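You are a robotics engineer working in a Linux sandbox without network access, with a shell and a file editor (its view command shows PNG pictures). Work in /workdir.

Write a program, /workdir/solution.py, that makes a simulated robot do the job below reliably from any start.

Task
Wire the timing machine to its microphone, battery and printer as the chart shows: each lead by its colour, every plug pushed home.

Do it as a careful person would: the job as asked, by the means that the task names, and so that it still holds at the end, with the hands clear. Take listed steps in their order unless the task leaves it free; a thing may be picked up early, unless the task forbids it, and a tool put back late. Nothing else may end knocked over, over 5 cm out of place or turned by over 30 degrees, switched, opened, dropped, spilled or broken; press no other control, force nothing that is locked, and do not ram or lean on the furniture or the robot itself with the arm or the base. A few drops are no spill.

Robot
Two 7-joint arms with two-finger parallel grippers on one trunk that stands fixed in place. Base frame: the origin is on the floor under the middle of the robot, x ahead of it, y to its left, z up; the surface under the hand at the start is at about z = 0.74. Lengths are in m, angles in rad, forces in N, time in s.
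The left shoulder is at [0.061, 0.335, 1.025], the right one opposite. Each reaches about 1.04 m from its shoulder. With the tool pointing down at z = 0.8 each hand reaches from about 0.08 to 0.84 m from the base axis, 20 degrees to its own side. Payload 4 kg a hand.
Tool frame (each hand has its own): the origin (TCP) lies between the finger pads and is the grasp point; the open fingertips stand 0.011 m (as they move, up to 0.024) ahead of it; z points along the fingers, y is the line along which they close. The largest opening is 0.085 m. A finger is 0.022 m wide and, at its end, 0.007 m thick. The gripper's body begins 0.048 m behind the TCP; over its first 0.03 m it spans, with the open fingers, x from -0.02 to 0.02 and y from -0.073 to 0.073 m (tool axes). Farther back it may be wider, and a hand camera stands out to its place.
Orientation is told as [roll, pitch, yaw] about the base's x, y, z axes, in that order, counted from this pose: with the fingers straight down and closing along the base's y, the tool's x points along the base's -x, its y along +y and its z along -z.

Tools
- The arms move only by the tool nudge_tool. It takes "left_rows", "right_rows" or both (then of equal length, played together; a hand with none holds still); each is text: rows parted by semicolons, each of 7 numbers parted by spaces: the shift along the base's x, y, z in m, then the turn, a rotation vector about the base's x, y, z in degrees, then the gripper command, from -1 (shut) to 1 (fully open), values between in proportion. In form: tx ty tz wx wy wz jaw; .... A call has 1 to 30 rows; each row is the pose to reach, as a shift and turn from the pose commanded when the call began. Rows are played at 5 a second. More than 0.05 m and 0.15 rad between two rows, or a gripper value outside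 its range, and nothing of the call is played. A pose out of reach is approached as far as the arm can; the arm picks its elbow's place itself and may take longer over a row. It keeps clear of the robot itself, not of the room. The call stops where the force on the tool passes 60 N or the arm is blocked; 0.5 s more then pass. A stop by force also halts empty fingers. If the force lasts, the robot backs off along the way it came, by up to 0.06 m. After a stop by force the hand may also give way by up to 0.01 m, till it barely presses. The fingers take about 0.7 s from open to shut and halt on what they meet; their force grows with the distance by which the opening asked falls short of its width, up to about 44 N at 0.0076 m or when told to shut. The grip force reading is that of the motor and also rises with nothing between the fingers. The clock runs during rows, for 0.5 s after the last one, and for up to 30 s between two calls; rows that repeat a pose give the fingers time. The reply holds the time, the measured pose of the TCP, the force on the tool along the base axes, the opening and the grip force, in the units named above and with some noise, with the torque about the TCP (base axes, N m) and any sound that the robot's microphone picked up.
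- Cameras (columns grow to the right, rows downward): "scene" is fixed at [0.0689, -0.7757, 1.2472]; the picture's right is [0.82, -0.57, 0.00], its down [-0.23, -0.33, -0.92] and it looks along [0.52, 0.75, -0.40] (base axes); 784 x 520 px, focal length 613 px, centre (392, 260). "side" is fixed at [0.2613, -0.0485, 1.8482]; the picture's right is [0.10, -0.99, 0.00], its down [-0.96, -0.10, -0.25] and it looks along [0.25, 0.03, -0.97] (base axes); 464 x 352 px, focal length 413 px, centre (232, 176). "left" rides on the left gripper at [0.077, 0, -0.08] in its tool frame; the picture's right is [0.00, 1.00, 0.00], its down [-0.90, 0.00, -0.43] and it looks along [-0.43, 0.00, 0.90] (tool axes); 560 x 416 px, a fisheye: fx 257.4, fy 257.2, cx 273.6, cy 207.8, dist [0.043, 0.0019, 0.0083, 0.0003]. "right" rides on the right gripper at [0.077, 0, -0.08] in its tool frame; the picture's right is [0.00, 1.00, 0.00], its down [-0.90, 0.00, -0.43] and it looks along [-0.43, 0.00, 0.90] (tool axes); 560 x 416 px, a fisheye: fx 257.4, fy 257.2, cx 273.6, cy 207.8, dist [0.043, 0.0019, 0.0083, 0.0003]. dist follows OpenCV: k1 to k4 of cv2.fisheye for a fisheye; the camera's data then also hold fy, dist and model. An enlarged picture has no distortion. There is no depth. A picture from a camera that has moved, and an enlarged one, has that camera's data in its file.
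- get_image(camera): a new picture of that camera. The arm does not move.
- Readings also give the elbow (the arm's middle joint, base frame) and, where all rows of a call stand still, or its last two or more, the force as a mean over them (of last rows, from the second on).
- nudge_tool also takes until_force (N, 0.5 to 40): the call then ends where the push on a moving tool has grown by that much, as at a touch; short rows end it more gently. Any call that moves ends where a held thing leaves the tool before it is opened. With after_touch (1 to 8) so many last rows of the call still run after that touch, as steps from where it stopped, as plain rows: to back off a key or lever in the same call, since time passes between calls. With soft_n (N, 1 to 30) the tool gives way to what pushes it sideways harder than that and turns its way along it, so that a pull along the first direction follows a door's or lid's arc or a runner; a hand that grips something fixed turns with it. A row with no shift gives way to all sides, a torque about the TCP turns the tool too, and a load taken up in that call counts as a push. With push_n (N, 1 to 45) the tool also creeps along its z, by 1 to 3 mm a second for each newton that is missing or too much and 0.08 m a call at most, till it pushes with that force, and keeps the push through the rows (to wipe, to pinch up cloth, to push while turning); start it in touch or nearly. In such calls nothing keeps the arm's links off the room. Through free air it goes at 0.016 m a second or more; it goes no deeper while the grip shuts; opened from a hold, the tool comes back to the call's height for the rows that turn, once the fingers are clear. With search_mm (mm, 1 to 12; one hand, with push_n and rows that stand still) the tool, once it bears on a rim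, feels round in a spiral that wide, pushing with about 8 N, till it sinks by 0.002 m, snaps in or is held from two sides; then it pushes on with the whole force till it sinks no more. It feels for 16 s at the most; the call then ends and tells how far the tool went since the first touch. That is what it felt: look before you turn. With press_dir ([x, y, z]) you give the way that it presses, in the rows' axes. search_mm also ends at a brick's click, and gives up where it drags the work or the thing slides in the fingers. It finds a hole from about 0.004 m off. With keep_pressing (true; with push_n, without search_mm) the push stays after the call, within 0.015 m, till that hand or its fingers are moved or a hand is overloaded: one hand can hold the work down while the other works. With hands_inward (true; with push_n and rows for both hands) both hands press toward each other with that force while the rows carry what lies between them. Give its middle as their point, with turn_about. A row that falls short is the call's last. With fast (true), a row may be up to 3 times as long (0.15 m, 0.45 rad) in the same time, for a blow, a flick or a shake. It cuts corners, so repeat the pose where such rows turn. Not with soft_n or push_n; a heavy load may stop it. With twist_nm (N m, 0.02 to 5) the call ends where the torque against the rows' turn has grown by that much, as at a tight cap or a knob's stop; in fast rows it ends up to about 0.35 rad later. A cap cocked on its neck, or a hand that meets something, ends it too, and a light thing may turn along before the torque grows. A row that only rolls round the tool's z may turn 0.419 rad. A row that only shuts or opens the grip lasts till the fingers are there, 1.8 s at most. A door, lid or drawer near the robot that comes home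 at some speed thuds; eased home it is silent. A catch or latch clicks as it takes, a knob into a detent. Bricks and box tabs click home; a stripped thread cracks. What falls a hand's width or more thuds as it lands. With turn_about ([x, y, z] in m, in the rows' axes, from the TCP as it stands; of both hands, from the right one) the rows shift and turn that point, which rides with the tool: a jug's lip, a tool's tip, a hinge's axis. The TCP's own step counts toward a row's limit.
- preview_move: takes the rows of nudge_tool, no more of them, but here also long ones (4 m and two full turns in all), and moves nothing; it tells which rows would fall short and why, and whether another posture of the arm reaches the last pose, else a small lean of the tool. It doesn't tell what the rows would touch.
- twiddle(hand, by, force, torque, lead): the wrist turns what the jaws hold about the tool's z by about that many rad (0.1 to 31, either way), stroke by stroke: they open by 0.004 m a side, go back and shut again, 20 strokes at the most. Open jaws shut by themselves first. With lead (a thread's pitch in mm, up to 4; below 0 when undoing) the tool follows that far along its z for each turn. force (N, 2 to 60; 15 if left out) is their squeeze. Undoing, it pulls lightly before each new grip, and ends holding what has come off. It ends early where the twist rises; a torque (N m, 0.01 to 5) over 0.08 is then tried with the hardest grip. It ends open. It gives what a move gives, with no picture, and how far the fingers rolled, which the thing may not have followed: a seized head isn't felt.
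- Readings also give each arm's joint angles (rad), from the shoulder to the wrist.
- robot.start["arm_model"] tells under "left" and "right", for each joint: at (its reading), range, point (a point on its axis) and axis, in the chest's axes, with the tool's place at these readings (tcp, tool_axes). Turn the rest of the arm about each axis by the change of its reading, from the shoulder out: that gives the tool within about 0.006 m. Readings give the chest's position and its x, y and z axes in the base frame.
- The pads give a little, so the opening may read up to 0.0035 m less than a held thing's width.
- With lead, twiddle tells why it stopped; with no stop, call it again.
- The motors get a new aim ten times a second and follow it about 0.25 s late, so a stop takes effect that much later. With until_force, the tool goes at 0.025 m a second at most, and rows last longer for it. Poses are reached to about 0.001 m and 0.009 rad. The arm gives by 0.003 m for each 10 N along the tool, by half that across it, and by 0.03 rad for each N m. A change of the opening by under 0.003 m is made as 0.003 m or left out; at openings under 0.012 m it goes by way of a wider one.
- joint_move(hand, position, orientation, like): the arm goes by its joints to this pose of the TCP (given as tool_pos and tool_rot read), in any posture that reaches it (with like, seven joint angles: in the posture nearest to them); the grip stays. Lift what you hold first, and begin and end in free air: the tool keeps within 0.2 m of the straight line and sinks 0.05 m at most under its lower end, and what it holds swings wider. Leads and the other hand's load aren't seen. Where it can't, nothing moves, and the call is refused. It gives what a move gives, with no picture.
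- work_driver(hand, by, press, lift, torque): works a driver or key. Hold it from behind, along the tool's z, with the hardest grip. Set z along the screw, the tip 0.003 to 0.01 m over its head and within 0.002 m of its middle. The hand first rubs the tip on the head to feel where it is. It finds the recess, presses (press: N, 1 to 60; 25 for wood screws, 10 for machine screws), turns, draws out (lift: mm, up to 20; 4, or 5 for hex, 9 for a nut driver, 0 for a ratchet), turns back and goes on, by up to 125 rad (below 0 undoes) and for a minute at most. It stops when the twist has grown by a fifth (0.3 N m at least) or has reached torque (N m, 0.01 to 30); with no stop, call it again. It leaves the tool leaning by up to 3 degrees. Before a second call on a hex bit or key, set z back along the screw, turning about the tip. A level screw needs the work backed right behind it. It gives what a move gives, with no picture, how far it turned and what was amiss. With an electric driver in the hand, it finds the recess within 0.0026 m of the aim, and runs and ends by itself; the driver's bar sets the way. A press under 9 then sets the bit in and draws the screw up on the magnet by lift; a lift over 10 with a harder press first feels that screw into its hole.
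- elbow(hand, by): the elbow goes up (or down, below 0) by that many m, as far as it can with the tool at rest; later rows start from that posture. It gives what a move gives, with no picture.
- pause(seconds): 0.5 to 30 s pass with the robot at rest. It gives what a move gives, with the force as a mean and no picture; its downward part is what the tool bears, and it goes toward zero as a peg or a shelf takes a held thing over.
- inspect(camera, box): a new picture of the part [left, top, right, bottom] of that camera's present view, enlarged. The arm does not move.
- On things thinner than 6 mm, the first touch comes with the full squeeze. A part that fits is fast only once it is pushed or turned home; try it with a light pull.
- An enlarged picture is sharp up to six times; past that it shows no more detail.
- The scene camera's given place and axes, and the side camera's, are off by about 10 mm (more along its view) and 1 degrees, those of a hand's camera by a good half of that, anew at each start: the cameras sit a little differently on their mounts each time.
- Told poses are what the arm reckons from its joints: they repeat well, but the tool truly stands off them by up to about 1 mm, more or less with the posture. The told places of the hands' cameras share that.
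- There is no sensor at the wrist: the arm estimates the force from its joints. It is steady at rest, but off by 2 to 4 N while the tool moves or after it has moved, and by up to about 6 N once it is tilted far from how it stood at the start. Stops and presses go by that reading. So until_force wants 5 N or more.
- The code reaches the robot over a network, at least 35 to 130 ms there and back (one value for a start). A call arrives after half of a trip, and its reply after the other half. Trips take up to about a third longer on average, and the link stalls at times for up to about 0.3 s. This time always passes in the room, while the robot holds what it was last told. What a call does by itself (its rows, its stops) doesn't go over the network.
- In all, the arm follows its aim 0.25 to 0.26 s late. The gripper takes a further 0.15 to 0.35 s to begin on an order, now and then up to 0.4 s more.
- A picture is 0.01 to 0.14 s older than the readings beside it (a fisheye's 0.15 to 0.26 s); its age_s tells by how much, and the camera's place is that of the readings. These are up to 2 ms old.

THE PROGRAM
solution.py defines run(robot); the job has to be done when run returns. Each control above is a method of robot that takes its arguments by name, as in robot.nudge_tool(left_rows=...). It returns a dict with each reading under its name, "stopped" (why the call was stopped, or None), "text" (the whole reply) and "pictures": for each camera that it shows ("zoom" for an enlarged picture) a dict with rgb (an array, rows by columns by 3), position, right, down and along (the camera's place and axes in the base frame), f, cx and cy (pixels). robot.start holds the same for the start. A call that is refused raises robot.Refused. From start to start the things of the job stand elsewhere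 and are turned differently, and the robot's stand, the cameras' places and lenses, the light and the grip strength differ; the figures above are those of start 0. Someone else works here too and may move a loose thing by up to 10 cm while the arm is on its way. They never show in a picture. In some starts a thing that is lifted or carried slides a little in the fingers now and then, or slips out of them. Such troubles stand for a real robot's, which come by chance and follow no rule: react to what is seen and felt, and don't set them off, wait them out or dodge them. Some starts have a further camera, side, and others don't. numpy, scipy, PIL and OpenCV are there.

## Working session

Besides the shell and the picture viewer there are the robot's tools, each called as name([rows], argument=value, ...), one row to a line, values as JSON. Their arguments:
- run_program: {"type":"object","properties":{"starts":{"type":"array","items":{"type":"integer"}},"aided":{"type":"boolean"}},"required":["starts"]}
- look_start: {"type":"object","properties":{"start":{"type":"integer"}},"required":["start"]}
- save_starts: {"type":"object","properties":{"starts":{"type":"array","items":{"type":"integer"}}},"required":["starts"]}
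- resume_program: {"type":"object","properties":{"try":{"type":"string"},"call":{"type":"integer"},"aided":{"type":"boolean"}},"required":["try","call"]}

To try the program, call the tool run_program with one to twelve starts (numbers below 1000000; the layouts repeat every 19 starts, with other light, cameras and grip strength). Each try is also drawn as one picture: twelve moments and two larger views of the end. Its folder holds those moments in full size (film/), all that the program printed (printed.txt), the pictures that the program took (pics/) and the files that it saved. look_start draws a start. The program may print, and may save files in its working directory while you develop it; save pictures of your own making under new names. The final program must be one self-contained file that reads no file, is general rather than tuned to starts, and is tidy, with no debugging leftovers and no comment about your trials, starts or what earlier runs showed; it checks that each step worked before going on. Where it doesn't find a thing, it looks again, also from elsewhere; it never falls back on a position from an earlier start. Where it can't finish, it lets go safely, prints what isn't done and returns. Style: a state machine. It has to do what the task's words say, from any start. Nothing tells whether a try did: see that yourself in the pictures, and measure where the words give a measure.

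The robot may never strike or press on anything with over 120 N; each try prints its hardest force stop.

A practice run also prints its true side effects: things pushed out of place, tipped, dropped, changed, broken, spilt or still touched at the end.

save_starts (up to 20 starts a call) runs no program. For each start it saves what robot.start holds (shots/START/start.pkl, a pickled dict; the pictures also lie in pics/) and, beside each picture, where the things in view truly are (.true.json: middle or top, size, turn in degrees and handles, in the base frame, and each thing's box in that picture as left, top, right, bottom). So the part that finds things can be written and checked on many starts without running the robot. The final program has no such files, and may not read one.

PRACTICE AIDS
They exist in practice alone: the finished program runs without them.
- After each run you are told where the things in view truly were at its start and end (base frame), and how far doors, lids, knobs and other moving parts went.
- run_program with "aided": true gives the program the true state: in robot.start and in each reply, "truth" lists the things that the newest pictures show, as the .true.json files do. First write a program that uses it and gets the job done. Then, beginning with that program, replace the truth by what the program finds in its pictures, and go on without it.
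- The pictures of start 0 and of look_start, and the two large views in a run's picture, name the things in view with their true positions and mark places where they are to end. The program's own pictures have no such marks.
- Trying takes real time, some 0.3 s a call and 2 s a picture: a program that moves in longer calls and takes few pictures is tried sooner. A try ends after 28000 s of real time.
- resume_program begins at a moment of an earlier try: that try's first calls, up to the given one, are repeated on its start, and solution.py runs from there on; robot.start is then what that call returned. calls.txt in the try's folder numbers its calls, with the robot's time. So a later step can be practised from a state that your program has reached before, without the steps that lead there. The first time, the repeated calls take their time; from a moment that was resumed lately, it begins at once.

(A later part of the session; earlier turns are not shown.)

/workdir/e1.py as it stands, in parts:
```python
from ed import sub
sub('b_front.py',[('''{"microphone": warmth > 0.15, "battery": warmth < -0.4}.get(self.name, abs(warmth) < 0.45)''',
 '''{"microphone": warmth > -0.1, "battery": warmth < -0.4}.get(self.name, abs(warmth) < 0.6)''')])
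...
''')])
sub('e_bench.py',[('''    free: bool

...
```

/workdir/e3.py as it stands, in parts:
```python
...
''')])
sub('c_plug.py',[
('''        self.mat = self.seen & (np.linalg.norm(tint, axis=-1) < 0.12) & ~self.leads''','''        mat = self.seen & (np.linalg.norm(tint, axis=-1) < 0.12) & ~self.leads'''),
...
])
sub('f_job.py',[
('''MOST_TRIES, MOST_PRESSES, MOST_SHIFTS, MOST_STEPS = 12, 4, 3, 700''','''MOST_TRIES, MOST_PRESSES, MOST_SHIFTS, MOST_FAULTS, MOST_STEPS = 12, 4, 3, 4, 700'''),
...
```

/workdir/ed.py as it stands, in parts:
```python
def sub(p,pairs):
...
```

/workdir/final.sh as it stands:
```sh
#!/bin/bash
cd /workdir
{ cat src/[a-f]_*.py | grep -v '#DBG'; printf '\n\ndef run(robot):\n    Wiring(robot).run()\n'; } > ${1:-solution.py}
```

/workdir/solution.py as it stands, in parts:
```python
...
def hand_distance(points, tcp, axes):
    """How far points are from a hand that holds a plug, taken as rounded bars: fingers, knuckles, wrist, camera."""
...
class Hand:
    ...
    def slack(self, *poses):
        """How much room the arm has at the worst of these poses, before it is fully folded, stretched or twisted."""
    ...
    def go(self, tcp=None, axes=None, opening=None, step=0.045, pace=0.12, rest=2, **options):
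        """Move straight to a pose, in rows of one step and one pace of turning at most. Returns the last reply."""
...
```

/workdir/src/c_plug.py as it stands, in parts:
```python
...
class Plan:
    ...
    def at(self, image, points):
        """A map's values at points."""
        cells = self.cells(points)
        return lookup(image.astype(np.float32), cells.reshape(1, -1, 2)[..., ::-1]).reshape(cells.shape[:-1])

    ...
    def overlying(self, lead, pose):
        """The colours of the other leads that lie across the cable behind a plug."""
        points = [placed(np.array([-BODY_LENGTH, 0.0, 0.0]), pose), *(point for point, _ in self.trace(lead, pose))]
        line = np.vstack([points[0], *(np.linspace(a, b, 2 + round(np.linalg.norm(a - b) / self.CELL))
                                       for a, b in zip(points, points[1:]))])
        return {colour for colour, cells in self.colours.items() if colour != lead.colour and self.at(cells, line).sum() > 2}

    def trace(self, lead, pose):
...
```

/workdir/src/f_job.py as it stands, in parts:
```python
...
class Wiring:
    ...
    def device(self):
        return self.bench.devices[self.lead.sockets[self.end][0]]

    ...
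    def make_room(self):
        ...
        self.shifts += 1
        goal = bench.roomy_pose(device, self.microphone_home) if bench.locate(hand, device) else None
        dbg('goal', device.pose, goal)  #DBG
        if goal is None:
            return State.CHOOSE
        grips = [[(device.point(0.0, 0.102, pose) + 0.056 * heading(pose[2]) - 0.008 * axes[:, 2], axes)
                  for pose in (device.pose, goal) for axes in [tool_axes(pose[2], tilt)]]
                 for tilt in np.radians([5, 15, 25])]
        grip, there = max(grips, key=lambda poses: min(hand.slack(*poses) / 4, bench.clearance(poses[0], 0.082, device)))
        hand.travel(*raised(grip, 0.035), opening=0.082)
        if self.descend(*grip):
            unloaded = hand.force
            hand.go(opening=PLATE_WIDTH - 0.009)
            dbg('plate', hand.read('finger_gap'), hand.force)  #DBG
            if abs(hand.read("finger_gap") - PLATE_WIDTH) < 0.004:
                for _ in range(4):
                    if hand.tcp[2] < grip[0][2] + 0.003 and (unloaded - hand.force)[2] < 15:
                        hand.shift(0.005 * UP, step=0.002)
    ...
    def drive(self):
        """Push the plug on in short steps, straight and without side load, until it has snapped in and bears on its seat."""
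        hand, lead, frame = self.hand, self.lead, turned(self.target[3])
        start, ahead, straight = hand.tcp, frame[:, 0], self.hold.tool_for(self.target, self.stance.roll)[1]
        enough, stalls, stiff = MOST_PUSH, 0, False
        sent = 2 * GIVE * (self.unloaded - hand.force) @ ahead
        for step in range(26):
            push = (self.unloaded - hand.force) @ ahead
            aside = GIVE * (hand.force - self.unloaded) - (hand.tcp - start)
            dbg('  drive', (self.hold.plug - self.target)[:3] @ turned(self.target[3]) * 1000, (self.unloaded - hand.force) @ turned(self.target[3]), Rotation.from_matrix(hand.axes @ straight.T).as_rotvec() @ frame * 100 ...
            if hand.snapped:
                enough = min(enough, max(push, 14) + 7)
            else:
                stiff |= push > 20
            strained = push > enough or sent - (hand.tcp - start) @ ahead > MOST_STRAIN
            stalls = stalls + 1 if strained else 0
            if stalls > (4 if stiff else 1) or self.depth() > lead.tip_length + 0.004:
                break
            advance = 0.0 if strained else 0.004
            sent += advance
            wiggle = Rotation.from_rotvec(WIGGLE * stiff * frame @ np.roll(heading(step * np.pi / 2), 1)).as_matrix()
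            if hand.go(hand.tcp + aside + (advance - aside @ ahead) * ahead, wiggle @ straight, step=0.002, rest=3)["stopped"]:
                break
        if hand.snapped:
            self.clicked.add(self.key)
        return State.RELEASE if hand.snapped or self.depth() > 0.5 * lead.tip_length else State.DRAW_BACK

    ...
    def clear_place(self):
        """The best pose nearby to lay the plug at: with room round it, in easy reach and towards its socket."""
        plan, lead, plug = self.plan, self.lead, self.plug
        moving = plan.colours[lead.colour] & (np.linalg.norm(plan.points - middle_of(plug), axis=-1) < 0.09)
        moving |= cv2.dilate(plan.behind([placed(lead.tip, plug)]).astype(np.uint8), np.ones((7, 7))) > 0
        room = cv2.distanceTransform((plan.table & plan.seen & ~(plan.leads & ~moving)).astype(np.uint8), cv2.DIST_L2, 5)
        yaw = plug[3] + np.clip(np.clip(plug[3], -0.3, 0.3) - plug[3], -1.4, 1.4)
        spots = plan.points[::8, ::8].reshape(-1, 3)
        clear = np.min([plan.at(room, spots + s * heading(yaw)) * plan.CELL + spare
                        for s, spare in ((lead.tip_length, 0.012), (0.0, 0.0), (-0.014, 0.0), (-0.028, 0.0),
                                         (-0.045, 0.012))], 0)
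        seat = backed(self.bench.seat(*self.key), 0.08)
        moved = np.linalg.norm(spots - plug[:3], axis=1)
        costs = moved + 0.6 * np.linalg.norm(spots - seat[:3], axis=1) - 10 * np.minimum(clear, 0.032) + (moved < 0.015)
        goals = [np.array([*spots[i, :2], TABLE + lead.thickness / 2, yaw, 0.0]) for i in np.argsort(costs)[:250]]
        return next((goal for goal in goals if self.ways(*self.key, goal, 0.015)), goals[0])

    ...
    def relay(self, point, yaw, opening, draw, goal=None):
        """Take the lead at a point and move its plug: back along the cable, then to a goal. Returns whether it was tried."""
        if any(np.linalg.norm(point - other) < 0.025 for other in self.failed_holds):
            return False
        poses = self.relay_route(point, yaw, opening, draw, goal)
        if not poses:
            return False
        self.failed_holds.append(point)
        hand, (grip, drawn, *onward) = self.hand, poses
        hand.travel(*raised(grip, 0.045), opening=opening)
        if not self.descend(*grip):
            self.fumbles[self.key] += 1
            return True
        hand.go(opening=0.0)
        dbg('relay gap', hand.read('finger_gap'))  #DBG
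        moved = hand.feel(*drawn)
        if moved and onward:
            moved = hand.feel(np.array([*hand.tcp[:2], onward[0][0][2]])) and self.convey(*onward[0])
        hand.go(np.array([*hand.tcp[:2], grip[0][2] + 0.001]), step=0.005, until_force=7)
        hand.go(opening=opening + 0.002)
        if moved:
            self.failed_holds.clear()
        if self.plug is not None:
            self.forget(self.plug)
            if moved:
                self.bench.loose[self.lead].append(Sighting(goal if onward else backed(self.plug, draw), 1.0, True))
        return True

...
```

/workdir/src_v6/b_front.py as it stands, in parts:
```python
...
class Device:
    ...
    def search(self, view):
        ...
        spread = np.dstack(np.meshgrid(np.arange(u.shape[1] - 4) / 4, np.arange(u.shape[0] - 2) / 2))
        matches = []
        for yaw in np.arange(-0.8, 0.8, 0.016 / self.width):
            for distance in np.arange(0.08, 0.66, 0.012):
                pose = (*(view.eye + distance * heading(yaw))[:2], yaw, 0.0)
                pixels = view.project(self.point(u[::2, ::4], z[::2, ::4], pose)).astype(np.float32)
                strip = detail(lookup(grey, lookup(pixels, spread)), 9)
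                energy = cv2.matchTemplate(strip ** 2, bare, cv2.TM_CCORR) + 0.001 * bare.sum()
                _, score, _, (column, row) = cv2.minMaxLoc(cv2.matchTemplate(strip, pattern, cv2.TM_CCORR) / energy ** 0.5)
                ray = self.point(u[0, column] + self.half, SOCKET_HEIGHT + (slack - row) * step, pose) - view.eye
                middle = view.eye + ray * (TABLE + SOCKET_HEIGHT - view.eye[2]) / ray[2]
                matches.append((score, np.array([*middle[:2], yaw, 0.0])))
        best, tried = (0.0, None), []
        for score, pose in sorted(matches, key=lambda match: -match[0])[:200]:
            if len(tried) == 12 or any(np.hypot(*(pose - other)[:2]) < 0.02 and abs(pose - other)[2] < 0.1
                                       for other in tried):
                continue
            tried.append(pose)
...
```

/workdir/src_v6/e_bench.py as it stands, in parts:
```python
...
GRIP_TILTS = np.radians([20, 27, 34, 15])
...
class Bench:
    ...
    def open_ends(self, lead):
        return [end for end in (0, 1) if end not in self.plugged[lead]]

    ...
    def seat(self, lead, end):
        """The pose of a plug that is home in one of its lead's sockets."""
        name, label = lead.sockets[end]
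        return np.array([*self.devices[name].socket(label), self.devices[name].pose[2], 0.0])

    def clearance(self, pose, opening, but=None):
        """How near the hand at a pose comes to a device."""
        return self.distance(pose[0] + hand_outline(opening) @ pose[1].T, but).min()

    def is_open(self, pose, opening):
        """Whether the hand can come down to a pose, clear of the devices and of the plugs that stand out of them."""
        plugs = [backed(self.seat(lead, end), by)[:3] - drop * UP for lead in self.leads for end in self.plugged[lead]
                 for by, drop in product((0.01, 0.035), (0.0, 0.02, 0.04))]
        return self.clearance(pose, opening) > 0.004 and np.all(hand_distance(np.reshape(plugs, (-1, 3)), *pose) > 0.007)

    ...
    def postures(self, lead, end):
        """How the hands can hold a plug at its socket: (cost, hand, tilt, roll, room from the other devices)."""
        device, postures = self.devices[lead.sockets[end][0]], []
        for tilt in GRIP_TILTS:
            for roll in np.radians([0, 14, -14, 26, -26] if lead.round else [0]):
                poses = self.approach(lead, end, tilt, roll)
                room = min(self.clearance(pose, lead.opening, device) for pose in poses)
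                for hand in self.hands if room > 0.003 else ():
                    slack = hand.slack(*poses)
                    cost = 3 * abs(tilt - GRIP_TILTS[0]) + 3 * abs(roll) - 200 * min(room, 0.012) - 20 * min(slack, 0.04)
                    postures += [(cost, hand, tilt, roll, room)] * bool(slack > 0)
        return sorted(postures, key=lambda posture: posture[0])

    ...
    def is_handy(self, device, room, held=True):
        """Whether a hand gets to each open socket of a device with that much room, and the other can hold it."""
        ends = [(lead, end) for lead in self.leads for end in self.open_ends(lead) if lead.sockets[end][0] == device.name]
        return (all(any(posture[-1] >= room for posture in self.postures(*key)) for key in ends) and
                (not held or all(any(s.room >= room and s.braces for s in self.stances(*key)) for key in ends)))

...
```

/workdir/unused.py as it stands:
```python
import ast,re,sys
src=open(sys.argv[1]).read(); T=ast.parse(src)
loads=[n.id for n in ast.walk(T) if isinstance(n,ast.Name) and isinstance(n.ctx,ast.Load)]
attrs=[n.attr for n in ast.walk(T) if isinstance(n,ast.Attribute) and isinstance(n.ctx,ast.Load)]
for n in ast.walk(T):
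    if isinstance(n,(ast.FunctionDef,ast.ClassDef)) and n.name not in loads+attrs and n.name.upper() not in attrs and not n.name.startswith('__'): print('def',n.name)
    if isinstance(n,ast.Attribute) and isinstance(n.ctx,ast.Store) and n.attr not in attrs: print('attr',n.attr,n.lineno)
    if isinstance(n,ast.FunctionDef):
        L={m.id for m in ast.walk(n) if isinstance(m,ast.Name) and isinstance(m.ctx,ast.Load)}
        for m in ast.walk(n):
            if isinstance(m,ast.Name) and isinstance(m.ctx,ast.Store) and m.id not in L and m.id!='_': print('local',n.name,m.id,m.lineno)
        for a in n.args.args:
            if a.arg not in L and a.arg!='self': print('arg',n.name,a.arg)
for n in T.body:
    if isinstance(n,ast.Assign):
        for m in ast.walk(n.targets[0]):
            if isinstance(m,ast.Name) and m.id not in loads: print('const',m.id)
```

```bash
cd /workdir && cat > e4.py <<'E'
from ed import sub
sub('b_front.py',[('''                _, score, _, (column, row) = cv2.minMaxLoc(cv2.matchTemplate(strip, pattern, cv2.TM_CCORR) / energy ** 0.5)
''','''                scores = cv2.matchTemplate(strip, pattern, cv2.TM_CCORR) / energy ** 0.5
                _, score, _, (column, row) = cv2.minMaxLoc(scores)
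''')])
sub('c_plug.py',[('''self.colours.items() if colour != lead.colour and self.at(cells, line).sum() > 2}''','''self.colours.items()
                if colour != lead.colour and self.at(cells, line).sum() > 2}''')])
sub('e_bench.py',[
('''        return self.clearance(pose, opening) > 0.004 and np.all(hand_distance(np.reshape(plugs, (-1, 3)), *pose) > 0.007)''',
'''        gaps = hand_distance(np.reshape(plugs, (-1, 3)), *pose)
        return self.clearance(pose, opening) > 0.004 and np.all(gaps > 0.007)'''),
('''                    cost = 3 * abs(tilt - GRIP_TILTS[0]) + 3 * abs(roll) - 200 * min(room, 0.012) - 20 * min(slack, 0.04)''',
'''                    cost = (3 * abs(tilt - GRIP_TILTS[0]) + 3 * abs(roll)
                            - 200 * min(room, 0.012) - 20 * min(slack, 0.04))'''),
('''for end in self.open_ends(lead) if lead.sockets[end][0] == device.name]''','''for end in self.open_ends(lead)
                if lead.sockets[end][0] == device.name]'''),
])
sub('f_job.py',[
('''        grip, there = max(grips, key=lambda poses: min(hand.slack(*poses) / 4, bench.clearance(poses[0], 0.082, device)))''',
'''        grip, there = max(grips, key=lambda poses: min(hand.slack(*poses) / 4,
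                                                       bench.clearance(poses[0], 0.082, device)))'''),
('''Push the plug on in short steps, straight and without side load, until it has snapped in and bears on its seat.''','''Push the plug on in short steps, straight and without side load, until it snaps in and bears on its seat.'''),
('''            if hand.go(hand.tcp + aside + (advance - aside @ ahead) * ahead, wiggle @ straight, step=0.002, rest=3)["stopped"]:''',
'''            goal = hand.tcp + aside + (advance - aside @ ahead) * ahead
            if hand.go(goal, wiggle @ straight, step=0.002, rest=3)["stopped"]:'''),
('''        room = cv2.distanceTransform((plan.table & plan.seen & ~(plan.leads & ~moving)).astype(np.uint8), cv2.DIST_L2, 5)''',
'''        vacant = plan.table & plan.seen & ~(plan.leads & ~moving)
        room = cv2.distanceTransform(vacant.astype(np.uint8), cv2.DIST_L2, 5)'''),
('''Take the lead at a point and move its plug: back along the cable, then to a goal. Returns whether it was tried.''','''Take the lead at a point, draw it back along the cable, then to a goal. Returns whether that was tried.'''),
])
E
python3 e4.py && ./final.sh && python3 -m py_compile solution.py && awk 'length>120{print FNR": "length}' solution.py; python3 unused.py solution.py; grep -n "#" solution.py | cut -c1-140; sed -n 1245,1295p solution.py; tail -32 solution.py; rm -rf src_v7; cp -r src src_v7; cp solution.py final_v7.py
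```

```text
97:# ---------------------------------------------------------------- the devices
109:# The solid blocks of each device: from and to which depth, half width and height.
114:# Bare strips of each top that can be pressed on: from and to where across, depth and height.
287:            # Light may fall into a hole, so its brightness is left free.
352:# ---------------------------------------------------------------- the leads
665:# ---------------------------------------------------------------- the hands
784:        # A stretched arm counts as blocked if the push builds up fully within the call, so the rest comes after it.
867:# ---------------------------------------------------------------- the bench
872:# Where to look for the devices from: y, then x, height over the table, yaw and tilt in degrees.
877:# Views that tell a camera's mount: distance from the front, then bearing, tilt and roll in degrees.
1184:# ---------------------------------------------------------------- the job
1191:# Where the tip is tried in turn: millimetres to the left of the hole's middle and above it.
        view = View(view.picture, self.tcp, self.axes, self.hand.mount)
        leeway = np.array([0.003, 0.002, 0.003, 0.003, 0.2])
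        self.off, share = max((self.lead.fit(view, start, leeway, held=True)
                               for start in (self.off + [by, 0, 0, 0, 0] for by in (0.0, 0.004, -0.004))),
                              key=lambda fit: round(fit[1], 1))
        return self.is_shut_on_plug() and share > 0.55 and abs(self.off[4]) < 0.2 and abs(self.off[0]) < 0.009


class Wiring:
    """The state machine. Each state does one step, checks it, and names the next."""

    def __init__(self, robot):
        self.robot, self.bench = robot, Bench(robot)
        self.tries = {(lead, end): 0 for lead in self.bench.leads for end in (0, 1)}
        self.presses, self.fumbles = dict(self.tries), dict(self.tries)
        self.home, self.clicked = set(), set()
        self.scans = self.shifts = self.faults = 0
        self.lead = self.end = self.hand = self.stance = self.plug = self.plan = None
        self.hold = self.target = self.unloaded = self.microphone_home = None
        self.braced, self.has_choice = False, False
        self.pecks, self.failed_holds = [], []
        self.problem = None

    def run(self):
        state, steps = State.PREPARE, 0
        while state is not State.DONE:
            steps += 1
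            if steps > MOST_STEPS:
                self.problem = "too many steps"
            if self.problem and state is State.CHOOSE:
                state = State.FINISH
            try:
                state = getattr(self, state.name.lower())()
            except (self.robot.Refused, ValueError, IndexError, cv2.error) as error:
                state = self.after_fault(state, error)
        if self.problem:
            print(f"Stopped: {self.problem}.")
        left = [f"{lead.colour} lead at {' '.join(lead.sockets[end])}"
                for lead, end in self.tries if (lead, end) not in self.home]
        print("Not done: " + "; ".join(left) + "." if left else "All ten plugs are home.")

    def after_fault(self, state, error):
        """The state that follows one which broke off."""
        self.faults += 1
        if self.faults >= MOST_FAULTS or state in (State.PREPARE, State.LET_GO):
            self.problem = f"the step {state.name} broke off ({error})"
        return {State.CARRY: State.PUT_DOWN, State.AIM: State.PUT_DOWN, State.DRIVE: State.RELEASE,
                State.LET_GO: State.FINISH, State.FINISH: State.DONE}.get(state, State.LET_GO)

    @property
    def device(self):
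        """Stop pressing, open the fingers where they are and take the hands away."""
        for hand in self.bench.hands:
            hand.relax()
        if self.hand is not None:
            self.hand.go(opening=min(self.hand.read("finger_gap") + 0.010, FULL_OPENING))
        for hand in sorted(self.bench.hands, key=lambda hand: hand is self.hand):
            hand.park()
        return State.CHOOSE

    def check(self):
        """Look at every socket once more; a plug that is no longer home is done again."""
        bench = self.bench
        count = len(self.home)
        for name, device in bench.devices.items():
            hand = bench.hand_for(device.pose[1])
            ends = [(lead, end) for lead in bench.leads for end in bench.plugged[lead] if lead.sockets[end][0] == name]
            if ends and bench.locate(hand, device):
                for self.lead, self.end in ends:
                    if self.needs_press(hand):
                        return State.REGRIP
        self.scans = 0
        return State.CHOOSE if len(self.home) < count else State.FINISH

    def finish(self):
        """Take the hands clear."""
        for hand in self.bench.hands:
            hand.park()
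        return State.DONE


def run(robot):
    Wiring(robot).run()
```

run_program(starts=[52,53,54,55,56,57,58,59,60,61,62,63])

```text
start 52: the program ran to its end; ended at 1103 s after 665 calls; force stops 0; side effects: none; picture: runs/022_start52/film.png
truly, at the start (base frame, m): yellow lead middle [0.448, 0.383, 0.743]; yellow plug middle [0.56, 0.35, 0.746], turned -127.0 degrees; yellow plug middle [0.509, 0.284, 0.746], turned -127.0 degrees; blue lead middle [0.437, 0.158, 0.743]; blue plug middle [0.544, 0.198, 0.746], turned -91.0 degrees; blue plug middle [0.542, 0.114, 0.746], turned -91.0 degrees; red lead middle [0.403, 0.118, 0.744]; red plug middle [0.51, 0.151, 0.746], turned -94.0 degrees; red plug middle [0.505, 0.066, 0.746], turned -97.0 degrees; white lead middle [0.447, -0.122, 0.743]; white plug middle [0.549, -0.076, 0.745], turned -88.0 degrees; white plug middle [0.552, -0.16, 0.745], turned -88.0 degrees; green lead middle [0.319, -0.154, 0.737]; green plug middle [0.43, -0.137, 0.746], turned -103.0 degrees; green plug middle [0.41, -0.218, 0.746], turned -104.0 degrees; strip printer middle [0.704, -0.248, 0.787], turned -96.0 degrees
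truly, at the end (base frame, m): yellow lead middle [0.532, 0.249, 0.763]; yellow plug middle [0.644, 0.326, 0.78], turned -86.0 degrees; yellow plug middle [0.619, 0.169, 0.78], turned -87.0 degrees; blue lead middle [0.528, 0.197, 0.761]; blue plug middle [0.64, 0.273, 0.78], turned -85.0 degrees; blue plug middle [0.614, 0.119, 0.78], turned -87.0 degrees; red lead middle [0.521, -0.008, 0.761]; red plug middle [0.615, 0.069, 0.78], turned -86.0 degrees; red plug middle [0.623, -0.077, 0.78], turned -92.0 degrees; white lead middle [0.54, -0.099, 0.761]; white plug middle [0.618, 0.018, 0.78], turned -85.0 degrees; white plug middle [0.634, -0.215, 0.78], turned -96.0 degrees; green lead middle [0.526, -0.195, 0.76]; green plug middle [0.622, -0.129, 0.78], turned -91.0 degrees; green plug middle [0.628, -0.266, 0.78], turned -97.0 degrees; microphone stand middle [0.706, 0.305, 0.797], turned -86.0 degrees
All ten plugs are home.

start 53: the program ran to its end; ended at 1128 s after 650 calls; force stops 0; side effects: none; picture: runs/022_start53/film.png
truly, at the start (base frame, m): yellow lead middle [0.368, 0.367, 0.743]; yellow plug middle [0.466, 0.428, 0.746], turned -79.0 degrees; yellow plug middle [0.482, 0.346, 0.746], turned -79.0 degrees; blue lead middle [0.379, 0.13, 0.743]; blue plug middle [0.493, 0.142, 0.746], turned -105.0 degrees; blue plug middle [0.468, 0.062, 0.746], turned -106.0 degrees; red lead middle [0.285, 0.16, 0.743]; red plug middle [0.398, 0.198, 0.746], turned -92.0 degrees; red plug middle [0.379, 0.115, 0.746], turned -88.0 degrees; white lead middle [0.239, 0.081, 0.742]; white plug middle [0.338, 0.068, 0.745], turned -125.0 degrees; white plug middle [0.322, -0.005, 0.745], turned -120.0 degrees; green lead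 middle [0.313, -0.259, 0.743]; green plug middle [0.382, -0.171, 0.746], turned -61.0 degrees; green plug middle [0.424, -0.244, 0.746], turned -60.0 degrees; microphone stand middle [0.609, 0.335, 0.797], turned -95.0 degrees
truly, at the end (base frame, m): yellow lead middle [0.451, 0.292, 0.761]; yellow plug middle [0.552, 0.367, 0.78], turned -95.0 degrees; yellow plug middle [0.551, 0.216, 0.78], turned -85.0 degrees; blue lead middle [0.444, 0.24, 0.759]; blue plug middle [0.538, 0.316, 0.78], turned -95.0 degrees; blue plug middle [0.547, 0.166, 0.78], turned -86.0 degrees; red lead middle [0.437, 0.046, 0.763]; red plug middle [0.549, 0.116, 0.78], turned -85.0 degrees; red plug middle [0.52, -0.03, 0.78], turned -86.0 degrees; white lead middle [0.445, -0.036, 0.765]; white plug middle [0.553, 0.066, 0.78], turned -85.0 degrees; white plug middle [0.514, -0.158, 0.78], turned -108.0 degrees; green lead middle [0.413, -0.13, 0.761]; green plug middle [0.525, -0.082, 0.78], turned -85.0 degrees; green plug middle [0.499, -0.208, 0.78], turned -108.0 degrees; microphone stand middle [0.609, 0.335, 0.797], turned -96.0 degrees
All ten plugs are home.

start 54: the program ran to its end; ended at 1174 s after 694 calls; force stops 0; side effects: none; picture: runs/022_start54/film.png
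truly, at the start (base frame, m): yellow lead middle [0.491, 0.249, 0.743]; yellow plug middle [0.556, 0.345, 0.746], turned -55.0 degrees; yellow plug middle [0.604, 0.276, 0.746], turned -55.0 degrees; blue lead middle [0.472, 0.174, 0.744]; blue plug middle [0.58, 0.209, 0.747], turned -94.0 degrees; blue plug middle [0.575, 0.125, 0.746], turned -93.0 degrees; red lead middle [0.488, 0.015, 0.743]; red plug middle [0.597, 0.042, 0.746], turned -98.0 degrees; red plug middle [0.585, -0.041, 0.746], turned -98.0 degrees; white lead middle [0.487, -0.024, 0.744]; white plug middle [0.594, 0.008, 0.745], turned -96.0 degrees; white plug middle [0.586, -0.076, 0.745], turned -96.0 degrees; green lead middle [0.426, -0.184, 0.743]; green plug middle [0.527, -0.135, 0.746], turned -86.0 degrees; green plug middle [0.533, -0.219, 0.746], turned -86.0 degrees; battery pack middle [0.735, -0.098, 0.775], turned -90.0 degrees
truly, at the end (base frame, m): yellow lead middle [0.557, 0.231, 0.764]; yellow plug middle [0.664, 0.303, 0.78], turned -76.0 degrees; yellow plug middle [0.659, 0.165, 0.78], turned -94.0 degrees; blue lead middle [0.556, 0.185, 0.761]; blue plug middle [0.668, 0.251, 0.78], turned -77.0 degrees; blue plug middle [0.646, 0.116, 0.78], turned -95.0 degrees; red lead middle [0.552, -0.006, 0.761]; red plug middle [0.641, 0.066, 0.78], turned -94.0 degrees; red plug middle [0.661, -0.072, 0.78], turned -90.0 degrees; white lead middle [0.582, -0.1, 0.768]; white plug middle [0.637, 0.017, 0.78], turned -94.0 degrees; white plug middle [0.694, -0.218, 0.78], turned -109.0 degrees; green lead middle [0.572, -0.191, 0.76]; green plug middle [0.661, -0.124, 0.78], turned -90.0 degrees; green plug middle [0.679, -0.268, 0.78], turned -108.0 degrees
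All ten plugs are home.

start 55: the program ran to its end; ended at 1068 s after 675 calls; force stops 0; side effects: none; picture: runs/022_start55/film.png
truly, at the start (base frame, m): yellow lead middle [0.37, 0.229, 0.743]; yellow plug middle [0.432, 0.323, 0.746], turned -51.0 degrees; yellow plug middle [0.485, 0.258, 0.746], turned -51.0 degrees; blue lead middle [0.311, 0.142, 0.743]; blue plug middle [0.414, 0.19, 0.746], turned -80.0 degrees; blue plug middle [0.418, 0.117, 0.746], turned -83.0 degrees; red lead middle [0.345, 0.044, 0.743]; red plug middle [0.455, 0.064, 0.746], turned -100.0 degrees; red plug middle [0.438, -0.018, 0.746], turned -100.0 degrees; white lead middle [0.283, -0.145, 0.742]; white plug middle [0.368, -0.072, 0.745], turned -72.0 degrees; white plug middle [0.394, -0.152, 0.745], turned -72.0 degrees; green lead middle [0.334, -0.252, 0.743]; green plug middle [0.438, -0.208, 0.746], turned -89.0 degrees; green plug middle [0.439, -0.292, 0.746], turned -89.0 degrees; battery pack middle [0.561, -0.094, 0.775], turned -86.0 degrees
truly, at the end (base frame, m): yellow lead middle [0.442, 0.273, 0.771]; yellow plug middle [0.565, 0.314, 0.78], turned -100.0 degrees; yellow plug middle [0.511, 0.172, 0.78], turned -93.0 degrees; blue lead middle [0.427, 0.212, 0.761]; blue plug middle [0.548, 0.264, 0.78], turned -100.0 degrees; blue plug middle [0.5, 0.123, 0.78], turned -93.0 degrees; red lead middle [0.393, 0.001, 0.76]; red plug middle [0.496, 0.073, 0.78], turned -92.0 degrees; red plug middle [0.485, -0.074, 0.78], turned -86.0 degrees; white lead middle [0.437, -0.102, 0.771]; white plug middle [0.493, 0.022, 0.78], turned -91.0 degrees; white plug middle [0.549, -0.212, 0.78], turned -94.0 degrees; green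 lead middle [0.422, -0.211, 0.761]; green plug middle [0.489, -0.126, 0.78], turned -85.0 degrees; green plug middle [0.547, -0.264, 0.78], turned -93.0 degrees; microphone stand middle [0.62, 0.278, 0.797], turned -100.0 degrees
All ten plugs are home.

start 56: the program ran to its end; ended at 1165 s after 717 calls; force stops 0; side effects: none; picture: runs/022_start56/film.png
truly, at the start (base frame, m): yellow lead middle [0.338, 0.336, 0.743]; yellow plug middle [0.446, 0.38, 0.746], turned -89.0 degrees; yellow plug middle [0.447, 0.296, 0.746], turned -89.0 degrees; blue lead middle [0.36, 0.16, 0.743]; blue plug middle [0.459, 0.218, 0.746], turned -81.0 degrees; blue plug middle [0.471, 0.135, 0.746], turned -81.0 degrees; red lead middle [0.378, 0.062, 0.743]; red plug middle [0.484, 0.1, 0.746], turned -92.0 degrees; red plug middle [0.481, 0.016, 0.746], turned -92.0 degrees; white lead middle [0.394, -0.052, 0.743]; white plug middle [0.505, -0.033, 0.745], turned -103.0 degrees; white plug middle [0.487, -0.115, 0.745], turned -103.0 degrees; green lead middle [0.309, -0.117, 0.742]; green plug middle [0.418, -0.142, 0.746], turned -125.0 degrees; green plug middle [0.37, -0.211, 0.746], turned -125.0 degrees; battery pack middle [0.619, -0.048, 0.775], turned -86.0 degrees
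truly, at the end (base frame, m): yellow lead middle [0.521, 0.299, 0.76]; yellow plug middle [0.642, 0.367, 0.78], turned -94.0 degrees; yellow plug middle [0.592, 0.213, 0.78], turned -85.0 degrees; blue lead middle [0.512, 0.241, 0.764]; blue plug middle [0.63, 0.316, 0.78], turned -93.0 degrees; blue plug middle [0.588, 0.162, 0.78], turned -86.0 degrees; red lead middle [0.47, 0.048, 0.76]; red plug middle [0.591, 0.112, 0.78], turned -85.0 degrees; red plug middle [0.543, -0.027, 0.78], turned -86.0 degrees; white lead middle [0.489, -0.051, 0.77]; white plug middle [0.595, 0.062, 0.78], turned -84.0 degrees; white plug middle [0.551, -0.174, 0.78], turned -86.0 degrees; green lead middle [0.453, -0.159, 0.761]; green plug middle [0.547, -0.08, 0.78], turned -85.0 degrees; green plug middle [0.555, -0.225, 0.78], turned -87.0 degrees; black seal ring middle [0.61, -0.651, 0.758], turned -90.0 degrees
All ten plugs are home.

start 57: the program ran to its end; ended at 1113 s after 684 calls; force stops 0; side effects: none; picture: runs/022_start57/film.png
truly, at the start (base frame, m): yellow lead middle [0.413, 0.278, 0.743]; yellow plug middle [0.522, 0.316, 0.746], turned -92.0 degrees; yellow plug middle [0.519, 0.232, 0.746], turned -92.0 degrees; blue lead middle [0.414, 0.135, 0.743]; blue plug middle [0.526, 0.153, 0.746], turned -103.0 degrees; blue plug middle [0.508, 0.071, 0.746], turned -103.0 degrees; red lead middle [0.422, -0.05, 0.743]; red plug middle [0.511, 0.018, 0.746], turned -74.0 degrees; red plug middle [0.533, -0.063, 0.746], turned -74.0 degrees; white lead middle [0.43, -0.166, 0.743]; white plug middle [0.536, -0.129, 0.745], turned -93.0 degrees; white plug middle [0.532, -0.213, 0.745], turned -93.0 degrees; green lead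 middle [0.357, -0.309, 0.742]; green plug middle [0.452, -0.248, 0.746], turned -80.0 degrees; green plug middle [0.467, -0.331, 0.746], turned -80.0 degrees; microphone stand middle [0.684, 0.234, 0.797], turned -93.0 degrees
truly, at the end (base frame, m): yellow lead middle [0.524, 0.188, 0.764]; yellow plug middle [0.625, 0.263, 0.78], turned -93.0 degrees; yellow plug middle [0.627, 0.114, 0.78], turned -87.0 degrees; blue lead middle [0.518, 0.137, 0.76]; blue plug middle [0.614, 0.211, 0.78], turned -93.0 degrees; blue plug middle [0.62, 0.064, 0.78], turned -88.0 degrees; red lead middle [0.532, -0.069, 0.761]; red plug middle [0.621, 0.013, 0.78], turned -87.0 degrees; red plug middle [0.638, -0.134, 0.78], turned -84.0 degrees; white lead middle [0.549, -0.151, 0.764]; white plug middle [0.623, -0.037, 0.78], turned -87.0 degrees; white plug middle [0.649, -0.265, 0.78], turned -101.0 degrees; green lead middle [0.542, -0.251, 0.761]; green plug middle [0.643, -0.186, 0.78], turned -84.0 degrees; green plug middle [0.64, -0.316, 0.78], turned -100.0 degrees; strip printer middle [0.718, -0.305, 0.787], turned -101.0 degrees
All ten plugs are home.

start 58: the program ran to its end; ended at 1054 s after 681 calls; force stops 0; side effects: none; picture: runs/022_start58/film.png
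truly, at the start (base frame, m): yellow lead middle [0.324, 0.349, 0.743]; yellow plug middle [0.439, 0.363, 0.746], turned -104.0 degrees; yellow plug middle [0.419, 0.282, 0.746], turned -104.0 degrees; blue lead middle [0.407, 0.191, 0.743]; blue plug middle [0.506, 0.247, 0.746], turned -82.0 degrees; blue plug middle [0.517, 0.164, 0.746], turned -82.0 degrees; red lead middle [0.397, 0.038, 0.743]; red plug middle [0.494, 0.095, 0.746], turned -81.0 degrees; red plug middle [0.507, 0.012, 0.746], turned -81.0 degrees; white lead middle [0.337, -0.112, 0.744]; white plug middle [0.411, -0.028, 0.745], turned -63.0 degrees; white plug middle [0.448, -0.103, 0.745], turned -65.0 degrees; green lead middle [0.395, -0.181, 0.743]; green plug middle [0.506, -0.176, 0.746], turned -110.0 degrees; green plug middle [0.479, -0.256, 0.746], turned -109.0 degrees; microphone stand middle [0.614, 0.338, 0.797], turned -92.0 degrees
truly, at the end (base frame, m): yellow lead middle [0.46, 0.288, 0.765]; yellow plug middle [0.556, 0.366, 0.78], turned -92.0 degrees; yellow plug middle [0.568, 0.221, 0.78], turned -85.0 degrees; blue lead middle [0.455, 0.236, 0.76]; blue plug middle [0.545, 0.314, 0.78], turned -91.0 degrees; blue plug middle [0.564, 0.171, 0.78], turned -86.0 degrees; red lead middle [0.472, 0.05, 0.76]; red plug middle [0.567, 0.121, 0.779], turned -84.0 degrees; red plug middle [0.576, -0.013, 0.78], turned -92.0 degrees; white lead middle [0.482, -0.046, 0.762]; white plug middle [0.572, 0.071, 0.78], turned -84.0 degrees; white plug middle [0.562, -0.165, 0.78], turned -91.0 degrees; green lead middle [0.471, -0.137, 0.761]; green plug middle [0.575, -0.065, 0.78], turned -91.0 degrees; green plug middle [0.563, -0.217, 0.78], turned -90.0 degrees;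 microphone stand middle [0.615, 0.338, 0.797], turned -92.0 degrees
All ten plugs are home.

start 59: the program ran to its end; ended at 1066 s after 669 calls; force stops 0; side effects: none; picture: runs/022_start59/film.png
truly, at the start (base frame, m): yellow lead middle [0.265, 0.433, 0.743]; yellow plug middle [0.378, 0.461, 0.746], turned -98.0 degrees; yellow plug middle [0.367, 0.377, 0.746], turned -98.0 degrees; blue lead middle [0.27, 0.236, 0.743]; blue plug middle [0.375, 0.279, 0.746], turned -90.0 degrees; blue plug middle [0.376, 0.195, 0.746], turned -90.0 degrees; red lead middle [0.293, 0.126, 0.744]; red plug middle [0.402, 0.152, 0.746], turned -98.0 degrees; red plug middle [0.39, 0.069, 0.746], turned -98.0 degrees; white lead middle [0.273, 0.075, 0.743]; white plug middle [0.38, 0.11, 0.745], turned -94.0 degrees; white plug middle [0.374, 0.027, 0.745], turned -94.0 degrees; green lead middle [0.26, -0.133, 0.743]; green plug middle [0.364, -0.091, 0.746], turned -90.0 degrees; green plug middle [0.364, -0.175, 0.746], turned -90.0 degrees; microphone stand middle [0.546, 0.37, 0.797], turned -94.0 degrees
truly, at the end (base frame, m): yellow lead middle [0.381, 0.335, 0.764]; yellow plug middle [0.488, 0.4, 0.78], turned -94.0 degrees; yellow plug middle [0.481, 0.263, 0.78], turned -89.0 degrees; blue lead middle [0.374, 0.284, 0.76]; blue plug middle [0.476, 0.349, 0.78], turned -93.0 degrees; blue plug middle [0.473, 0.213, 0.78], turned -90.0 degrees; red lead middle [0.377, 0.096, 0.761]; red plug middle [0.472, 0.163, 0.78], turned -89.0 degrees; red plug middle [0.482, 0.03, 0.78], turned -96.0 degrees; white lead middle [0.378, 0.005, 0.763]; white plug middle [0.471, 0.113, 0.78], turned -88.0 degrees; white plug middle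 [0.457, -0.121, 0.78], turned -105.0 degrees; green lead middle [0.364, -0.079, 0.76]; green plug middle [0.477, -0.022, 0.78], turned -96.0 degrees; green plug middle [0.445, -0.171, 0.78], turned -105.0 degrees; microphone stand middle [0.546, 0.37, 0.797], turned -94.0 degrees
All ten plugs are home.

start 60: the program ran to its end; ended at 1202 s after 716 calls; force stops 0; side effects: none; picture: runs/022_start60/film.png
truly, at the start (base frame, m): yellow lead middle [0.353, 0.326, 0.743]; yellow plug middle [0.469, 0.333, 0.747], turned -108.0 degrees; yellow plug middle [0.443, 0.253, 0.746], turned -108.0 degrees; blue lead middle [0.446, 0.342, 0.743]; blue plug middle [0.558, 0.361, 0.746], turned -102.0 degrees; blue plug middle [0.54, 0.279, 0.746], turned -102.0 degrees; red lead middle [0.446, 0.085, 0.744]; red plug middle [0.536, 0.151, 0.746], turned -78.0 degrees; red plug middle [0.557, 0.07, 0.746], turned -76.0 degrees; white lead middle [0.435, 0.061, 0.743]; white plug middle [0.537, 0.115, 0.745], turned -81.0 degrees; white plug middle [0.539, 0.031, 0.745], turned -84.0 degrees; green lead middle [0.444, -0.131, 0.743]; green plug middle [0.548, -0.088, 0.746], turned -89.0 degrees; green plug middle [0.549, -0.172, 0.746], turned -89.0 degrees; microphone stand middle [0.674, 0.395, 0.797], turned -87.0 degrees
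truly, at the end (base frame, m): yellow lead middle [0.524, 0.353, 0.766]; yellow plug middle [0.615, 0.419, 0.78], turned -88.0 degrees; yellow plug middle [0.635, 0.277, 0.78], turned -91.0 degrees; blue lead middle [0.516, 0.292, 0.76]; blue plug middle [0.609, 0.366, 0.78], turned -87.0 degrees; blue plug middle [0.625, 0.227, 0.78], turned -92.0 degrees; red lead middle [0.517, 0.106, 0.761]; red plug middle [0.622, 0.177, 0.78], turned -91.0 degrees; red plug middle [0.609, 0.029, 0.78], turned -90.0 degrees; white lead middle [0.522, 0.018, 0.764]; white plug middle [0.62, 0.126, 0.78], turned -90.0 degrees; white plug middle [0.595, -0.105, 0.78], turned -96.0 degrees; green lead middle [0.501, -0.082, 0.76]; green plug middle [0.61, -0.023, 0.78], turned -89.0 degrees; green plug middle [0.591, -0.157, 0.78], turned -96.0 degrees; microphone stand middle [0.676, 0.395, 0.797], turned -88.0 degrees
All ten plugs are home.

start 61: the program ran to its end; ended at 1127 s after 673 calls; force stops 0; side effects: none; picture: runs/022_start61/film.png
truly, at the start (base frame, m): yellow lead middle [0.383, 0.347, 0.743]; yellow plug middle [0.488, 0.396, 0.746], turned -86.0 degrees; yellow plug middle [0.493, 0.312, 0.746], turned -86.0 degrees; blue lead middle [0.406, 0.211, 0.743]; blue plug middle [0.512, 0.253, 0.746], turned -90.0 degrees; blue plug middle [0.512, 0.169, 0.746], turned -90.0 degrees; red lead middle [0.337, 0.167, 0.744]; red plug middle [0.445, 0.198, 0.746], turned -95.0 degrees; red plug middle [0.437, 0.114, 0.746], turned -96.0 degrees; white lead middle [0.403, -0.101, 0.743]; white plug middle [0.476, -0.076, 0.745], turned -63.0 degrees; white plug middle [0.513, -0.151, 0.745], turned -63.0 degrees; green lead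 middle [0.309, -0.139, 0.742]; green plug middle [0.421, -0.134, 0.746], turned -110.0 degrees; green plug middle [0.393, -0.213, 0.746], turned -110.0 degrees; timing machine middle [0.611, 0.137, 0.811], turned -91.0 degrees
truly, at the end (base frame, m): yellow lead middle [0.454, 0.285, 0.764]; yellow plug middle [0.56, 0.356, 0.78], turned -87.0 degrees; yellow plug middle [0.555, 0.214, 0.78], turned -91.0 degrees; blue lead middle [0.449, 0.234, 0.761]; blue plug middle [0.554, 0.303, 0.78], turned -87.0 degrees; blue plug middle [0.546, 0.164, 0.78], turned -91.0 degrees; red lead middle [0.45, 0.047, 0.76]; red plug middle [0.543, 0.114, 0.78], turned -91.0 degrees; red plug middle [0.556, -0.014, 0.779], turned -91.0 degrees; white lead middle [0.473, -0.043, 0.766]; white plug middle [0.542, 0.064, 0.78], turned -91.0 degrees; white plug middle [0.56, -0.169, 0.78], turned -83.0 degrees; green lead middle [0.465, -0.15, 0.761]; green plug middle [0.556, -0.066, 0.78], turned -90.0 degrees; green plug middle [0.568, -0.22, 0.78], turned -82.0 degrees; microphone stand middle [0.621, 0.333, 0.797], turned -87.0 degrees
All ten plugs are home.

start 62: the program ran to its end; ended at 988 s after 612 calls; force stops 0; side effects: none; picture: runs/022_start62/film.png
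truly, at the start (base frame, m): yellow lead middle [0.43, 0.382, 0.743]; yellow plug middle [0.546, 0.383, 0.746], turned -111.0 degrees; yellow plug middle [0.516, 0.304, 0.747], turned -111.0 degrees; blue lead middle [0.486, 0.287, 0.743]; blue plug middle [0.594, 0.325, 0.746], turned -92.0 degrees; blue plug middle [0.59, 0.241, 0.746], turned -92.0 degrees; red lead middle [0.402, 0.186, 0.743]; red plug middle [0.511, 0.213, 0.746], turned -98.0 degrees; red plug middle [0.5, 0.129, 0.746], turned -98.0 degrees; white lead middle [0.405, -0.005, 0.743]; white plug middle [0.499, 0.055, 0.745], turned -80.0 degrees; white plug middle [0.514, -0.027, 0.745], turned -80.0 degrees; green lead middle [0.483, -0.309, 0.743]; green plug middle [0.547, -0.216, 0.746], turned -57.0 degrees; green plug middle [0.593, -0.286, 0.746], turned -57.0 degrees; microphone stand middle [0.701, 0.323, 0.797], turned -87.0 degrees
truly, at the end (base frame, m): yellow lead middle [0.54, 0.278, 0.764]; yellow plug middle [0.64, 0.346, 0.78], turned -87.0 degrees; yellow plug middle [0.648, 0.212, 0.78], turned -95.0 degrees; blue lead middle [0.534, 0.23, 0.76]; blue plug middle [0.634, 0.293, 0.78], turned -87.0 degrees; blue plug middle [0.636, 0.163, 0.78], turned -95.0 degrees; red lead middle [0.52, 0.055, 0.761]; red plug middle [0.631, 0.113, 0.78], turned -94.0 degrees; red plug middle [0.608, -0.024, 0.779], turned -93.0 degrees; white lead middle [0.54, -0.053, 0.762]; white plug middle [0.626, 0.063, 0.78], turned -92.0 degrees; white plug middle [0.62, -0.172, 0.78], turned -86.0 degrees; green lead middle [0.517, -0.155, 0.76]; green plug middle [0.605, -0.076, 0.78], turned -92.0 degrees; green plug middle [0.624, -0.224, 0.78], turned -86.0 degrees; black seal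 ring middle [0.66, -0.651, 0.758], turned -90.0 degrees
All ten plugs are home.

start 63: the program ran to its end; ended at 2231 s after 1170 calls; force stops 0; side effects: tm timer tipped; tm mic was pushed out of place; tm timer was pushed out of place; picture: runs/022_start63/film.png
truly, at the start (base frame, m): yellow lead middle [0.312, 0.16, 0.743]; yellow plug middle [0.403, 0.233, 0.746], turned -73.0 degrees; yellow plug middle [0.427, 0.152, 0.746], turned -73.0 degrees; blue lead middle [0.383, 0.022, 0.743]; blue plug middle [0.475, 0.09, 0.746], turned -75.0 degrees; blue plug middle [0.496, 0.009, 0.746], turned -75.0 degrees; red lead middle [0.37, -0.048, 0.748]; red plug middle [0.482, -0.036, 0.746], turned -110.0 degrees; red plug middle [0.454, -0.115, 0.746], turned -110.0 degrees; white lead middle [0.263, -0.061, 0.742]; white plug middle [0.371, -0.092, 0.745], turned -128.0 degrees; white plug middle [0.319, -0.158, 0.745], turned -128.0 degrees; green lead middle [0.343, -0.412, 0.743]; green plug middle [0.398, -0.314, 0.746], turned -51.0 degrees; green plug middle [0.45, -0.38, 0.746], turned -51.0 degrees; strip printer middle [0.61, -0.341, 0.787], turned -89.0 degrees
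truly, at the end (base frame, m): yellow lead middle [0.475, -0.195, 0.859]; yellow plug middle [0.39, -0.179, 0.786], turned 24.0 degrees; yellow plug middle [0.507, -0.106, 0.854], turned 18.0 degrees; blue lead middle [0.528, -0.197, 0.841]; blue plug middle [0.441, -0.166, 0.782], turned 23.0 degrees; blue plug middle [0.555, -0.093, 0.863], turned 15.0 degrees; red lead middle [0.505, -0.147, 0.837]; red plug middle [0.602, -0.08, 0.865], turned 14.0 degrees; red plug middle [0.515, -0.171, 0.78], turned -94.0 degrees; white lead middle [0.375, -0.282, 0.754]; white plug middle [0.334, -0.143, 0.745], turned -33.0 degrees; white plug middle [0.535, -0.317, 0.78], turned -89.0 degrees; green lead middle [0.426, -0.3, 0.761]; green plug middle [0.51, -0.222, 0.78], turned -95.0 degrees; green plug middle [0.537, -0.368, 0.78], turned -89.0 degrees; strip printer middle [0.61, -0.341, 0.787], turned -89.0 degrees
Not done: blue lead at microphone TURN; white lead at timing machine DATA.
```

View /workdir/runs/022_start63/film.png

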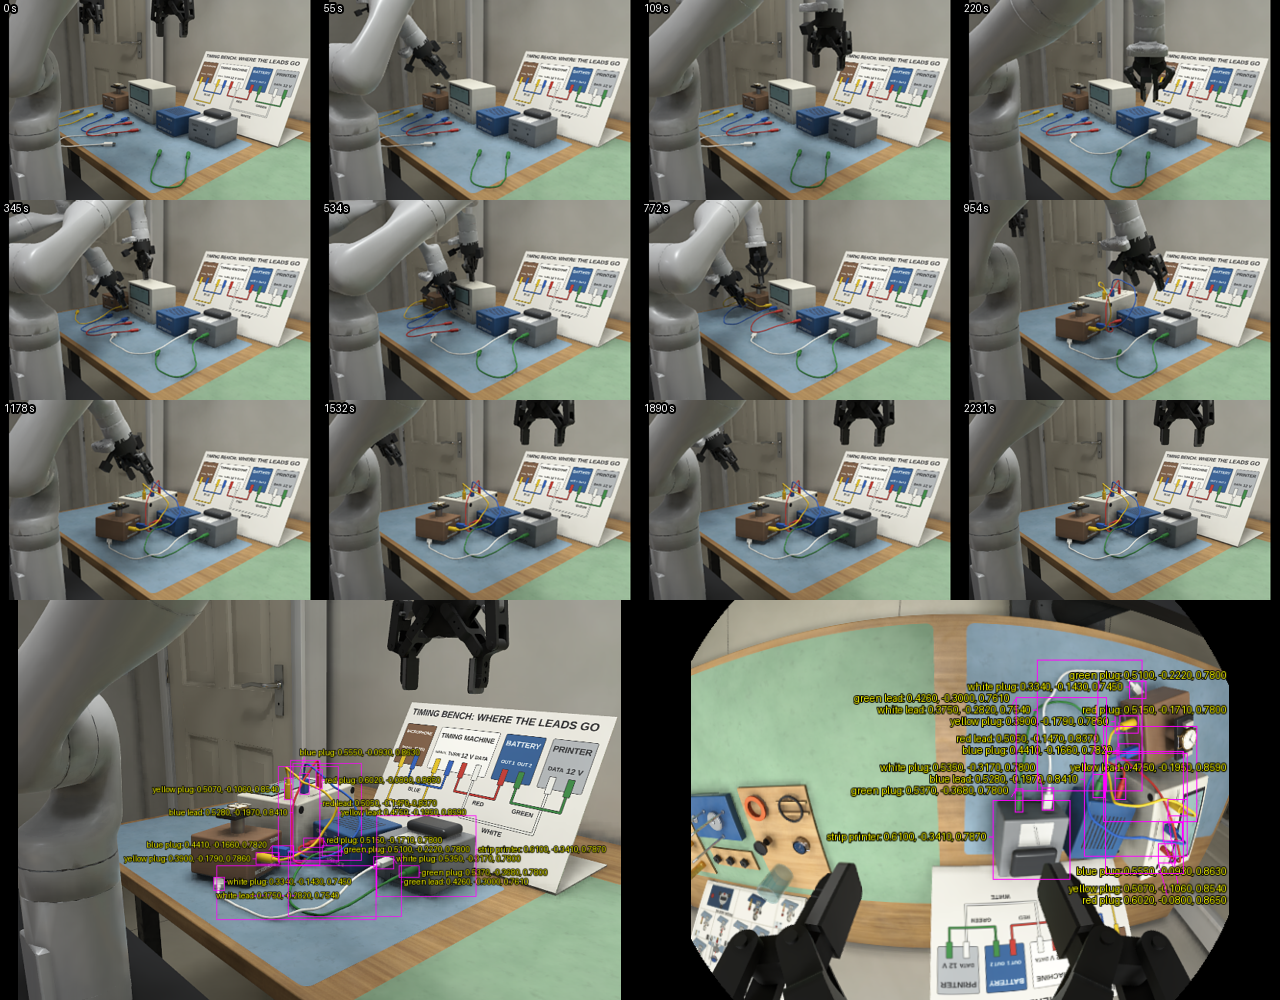

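```bash
cd /workdir; ls runs/022_start63 runs/022_start63/film; ls runs/022_start63/pics | wc -l; ls runs/022_start63/pics | sed -n '1,12p'; sed -n '500,506p' runs/022_start63/calls.txt | cut -c1-300
```

```text
runs/022_start63:
calls.txt
film
film.png
pics
printed.txt
solution.py

runs/022_start63/film:
00_0s.png
01_55s.png
02_109s.png
03_220s.png
04_345s.png
05_534s.png
06_772s.png
07_954s.png
08_1178s.png
09_1532s.png
10_1890s.png
11_2231s.png
630
000_left.json
000_left.png
000_right.json
000_right.png
000_scene.json
000_scene.png
000_side.json
000_side.png
008_zoom.json
008_zoom.png
011_zoom.json
011_zoom.png
500 812.1 s joint_move
501 813.5 s nudge_tool
502 815.1 s nudge_tool
503 816.1 s nudge_tool
504 819.7 s nudge_tool
505 820.6 s joint_move
506 823.2 s nudge_tool
```

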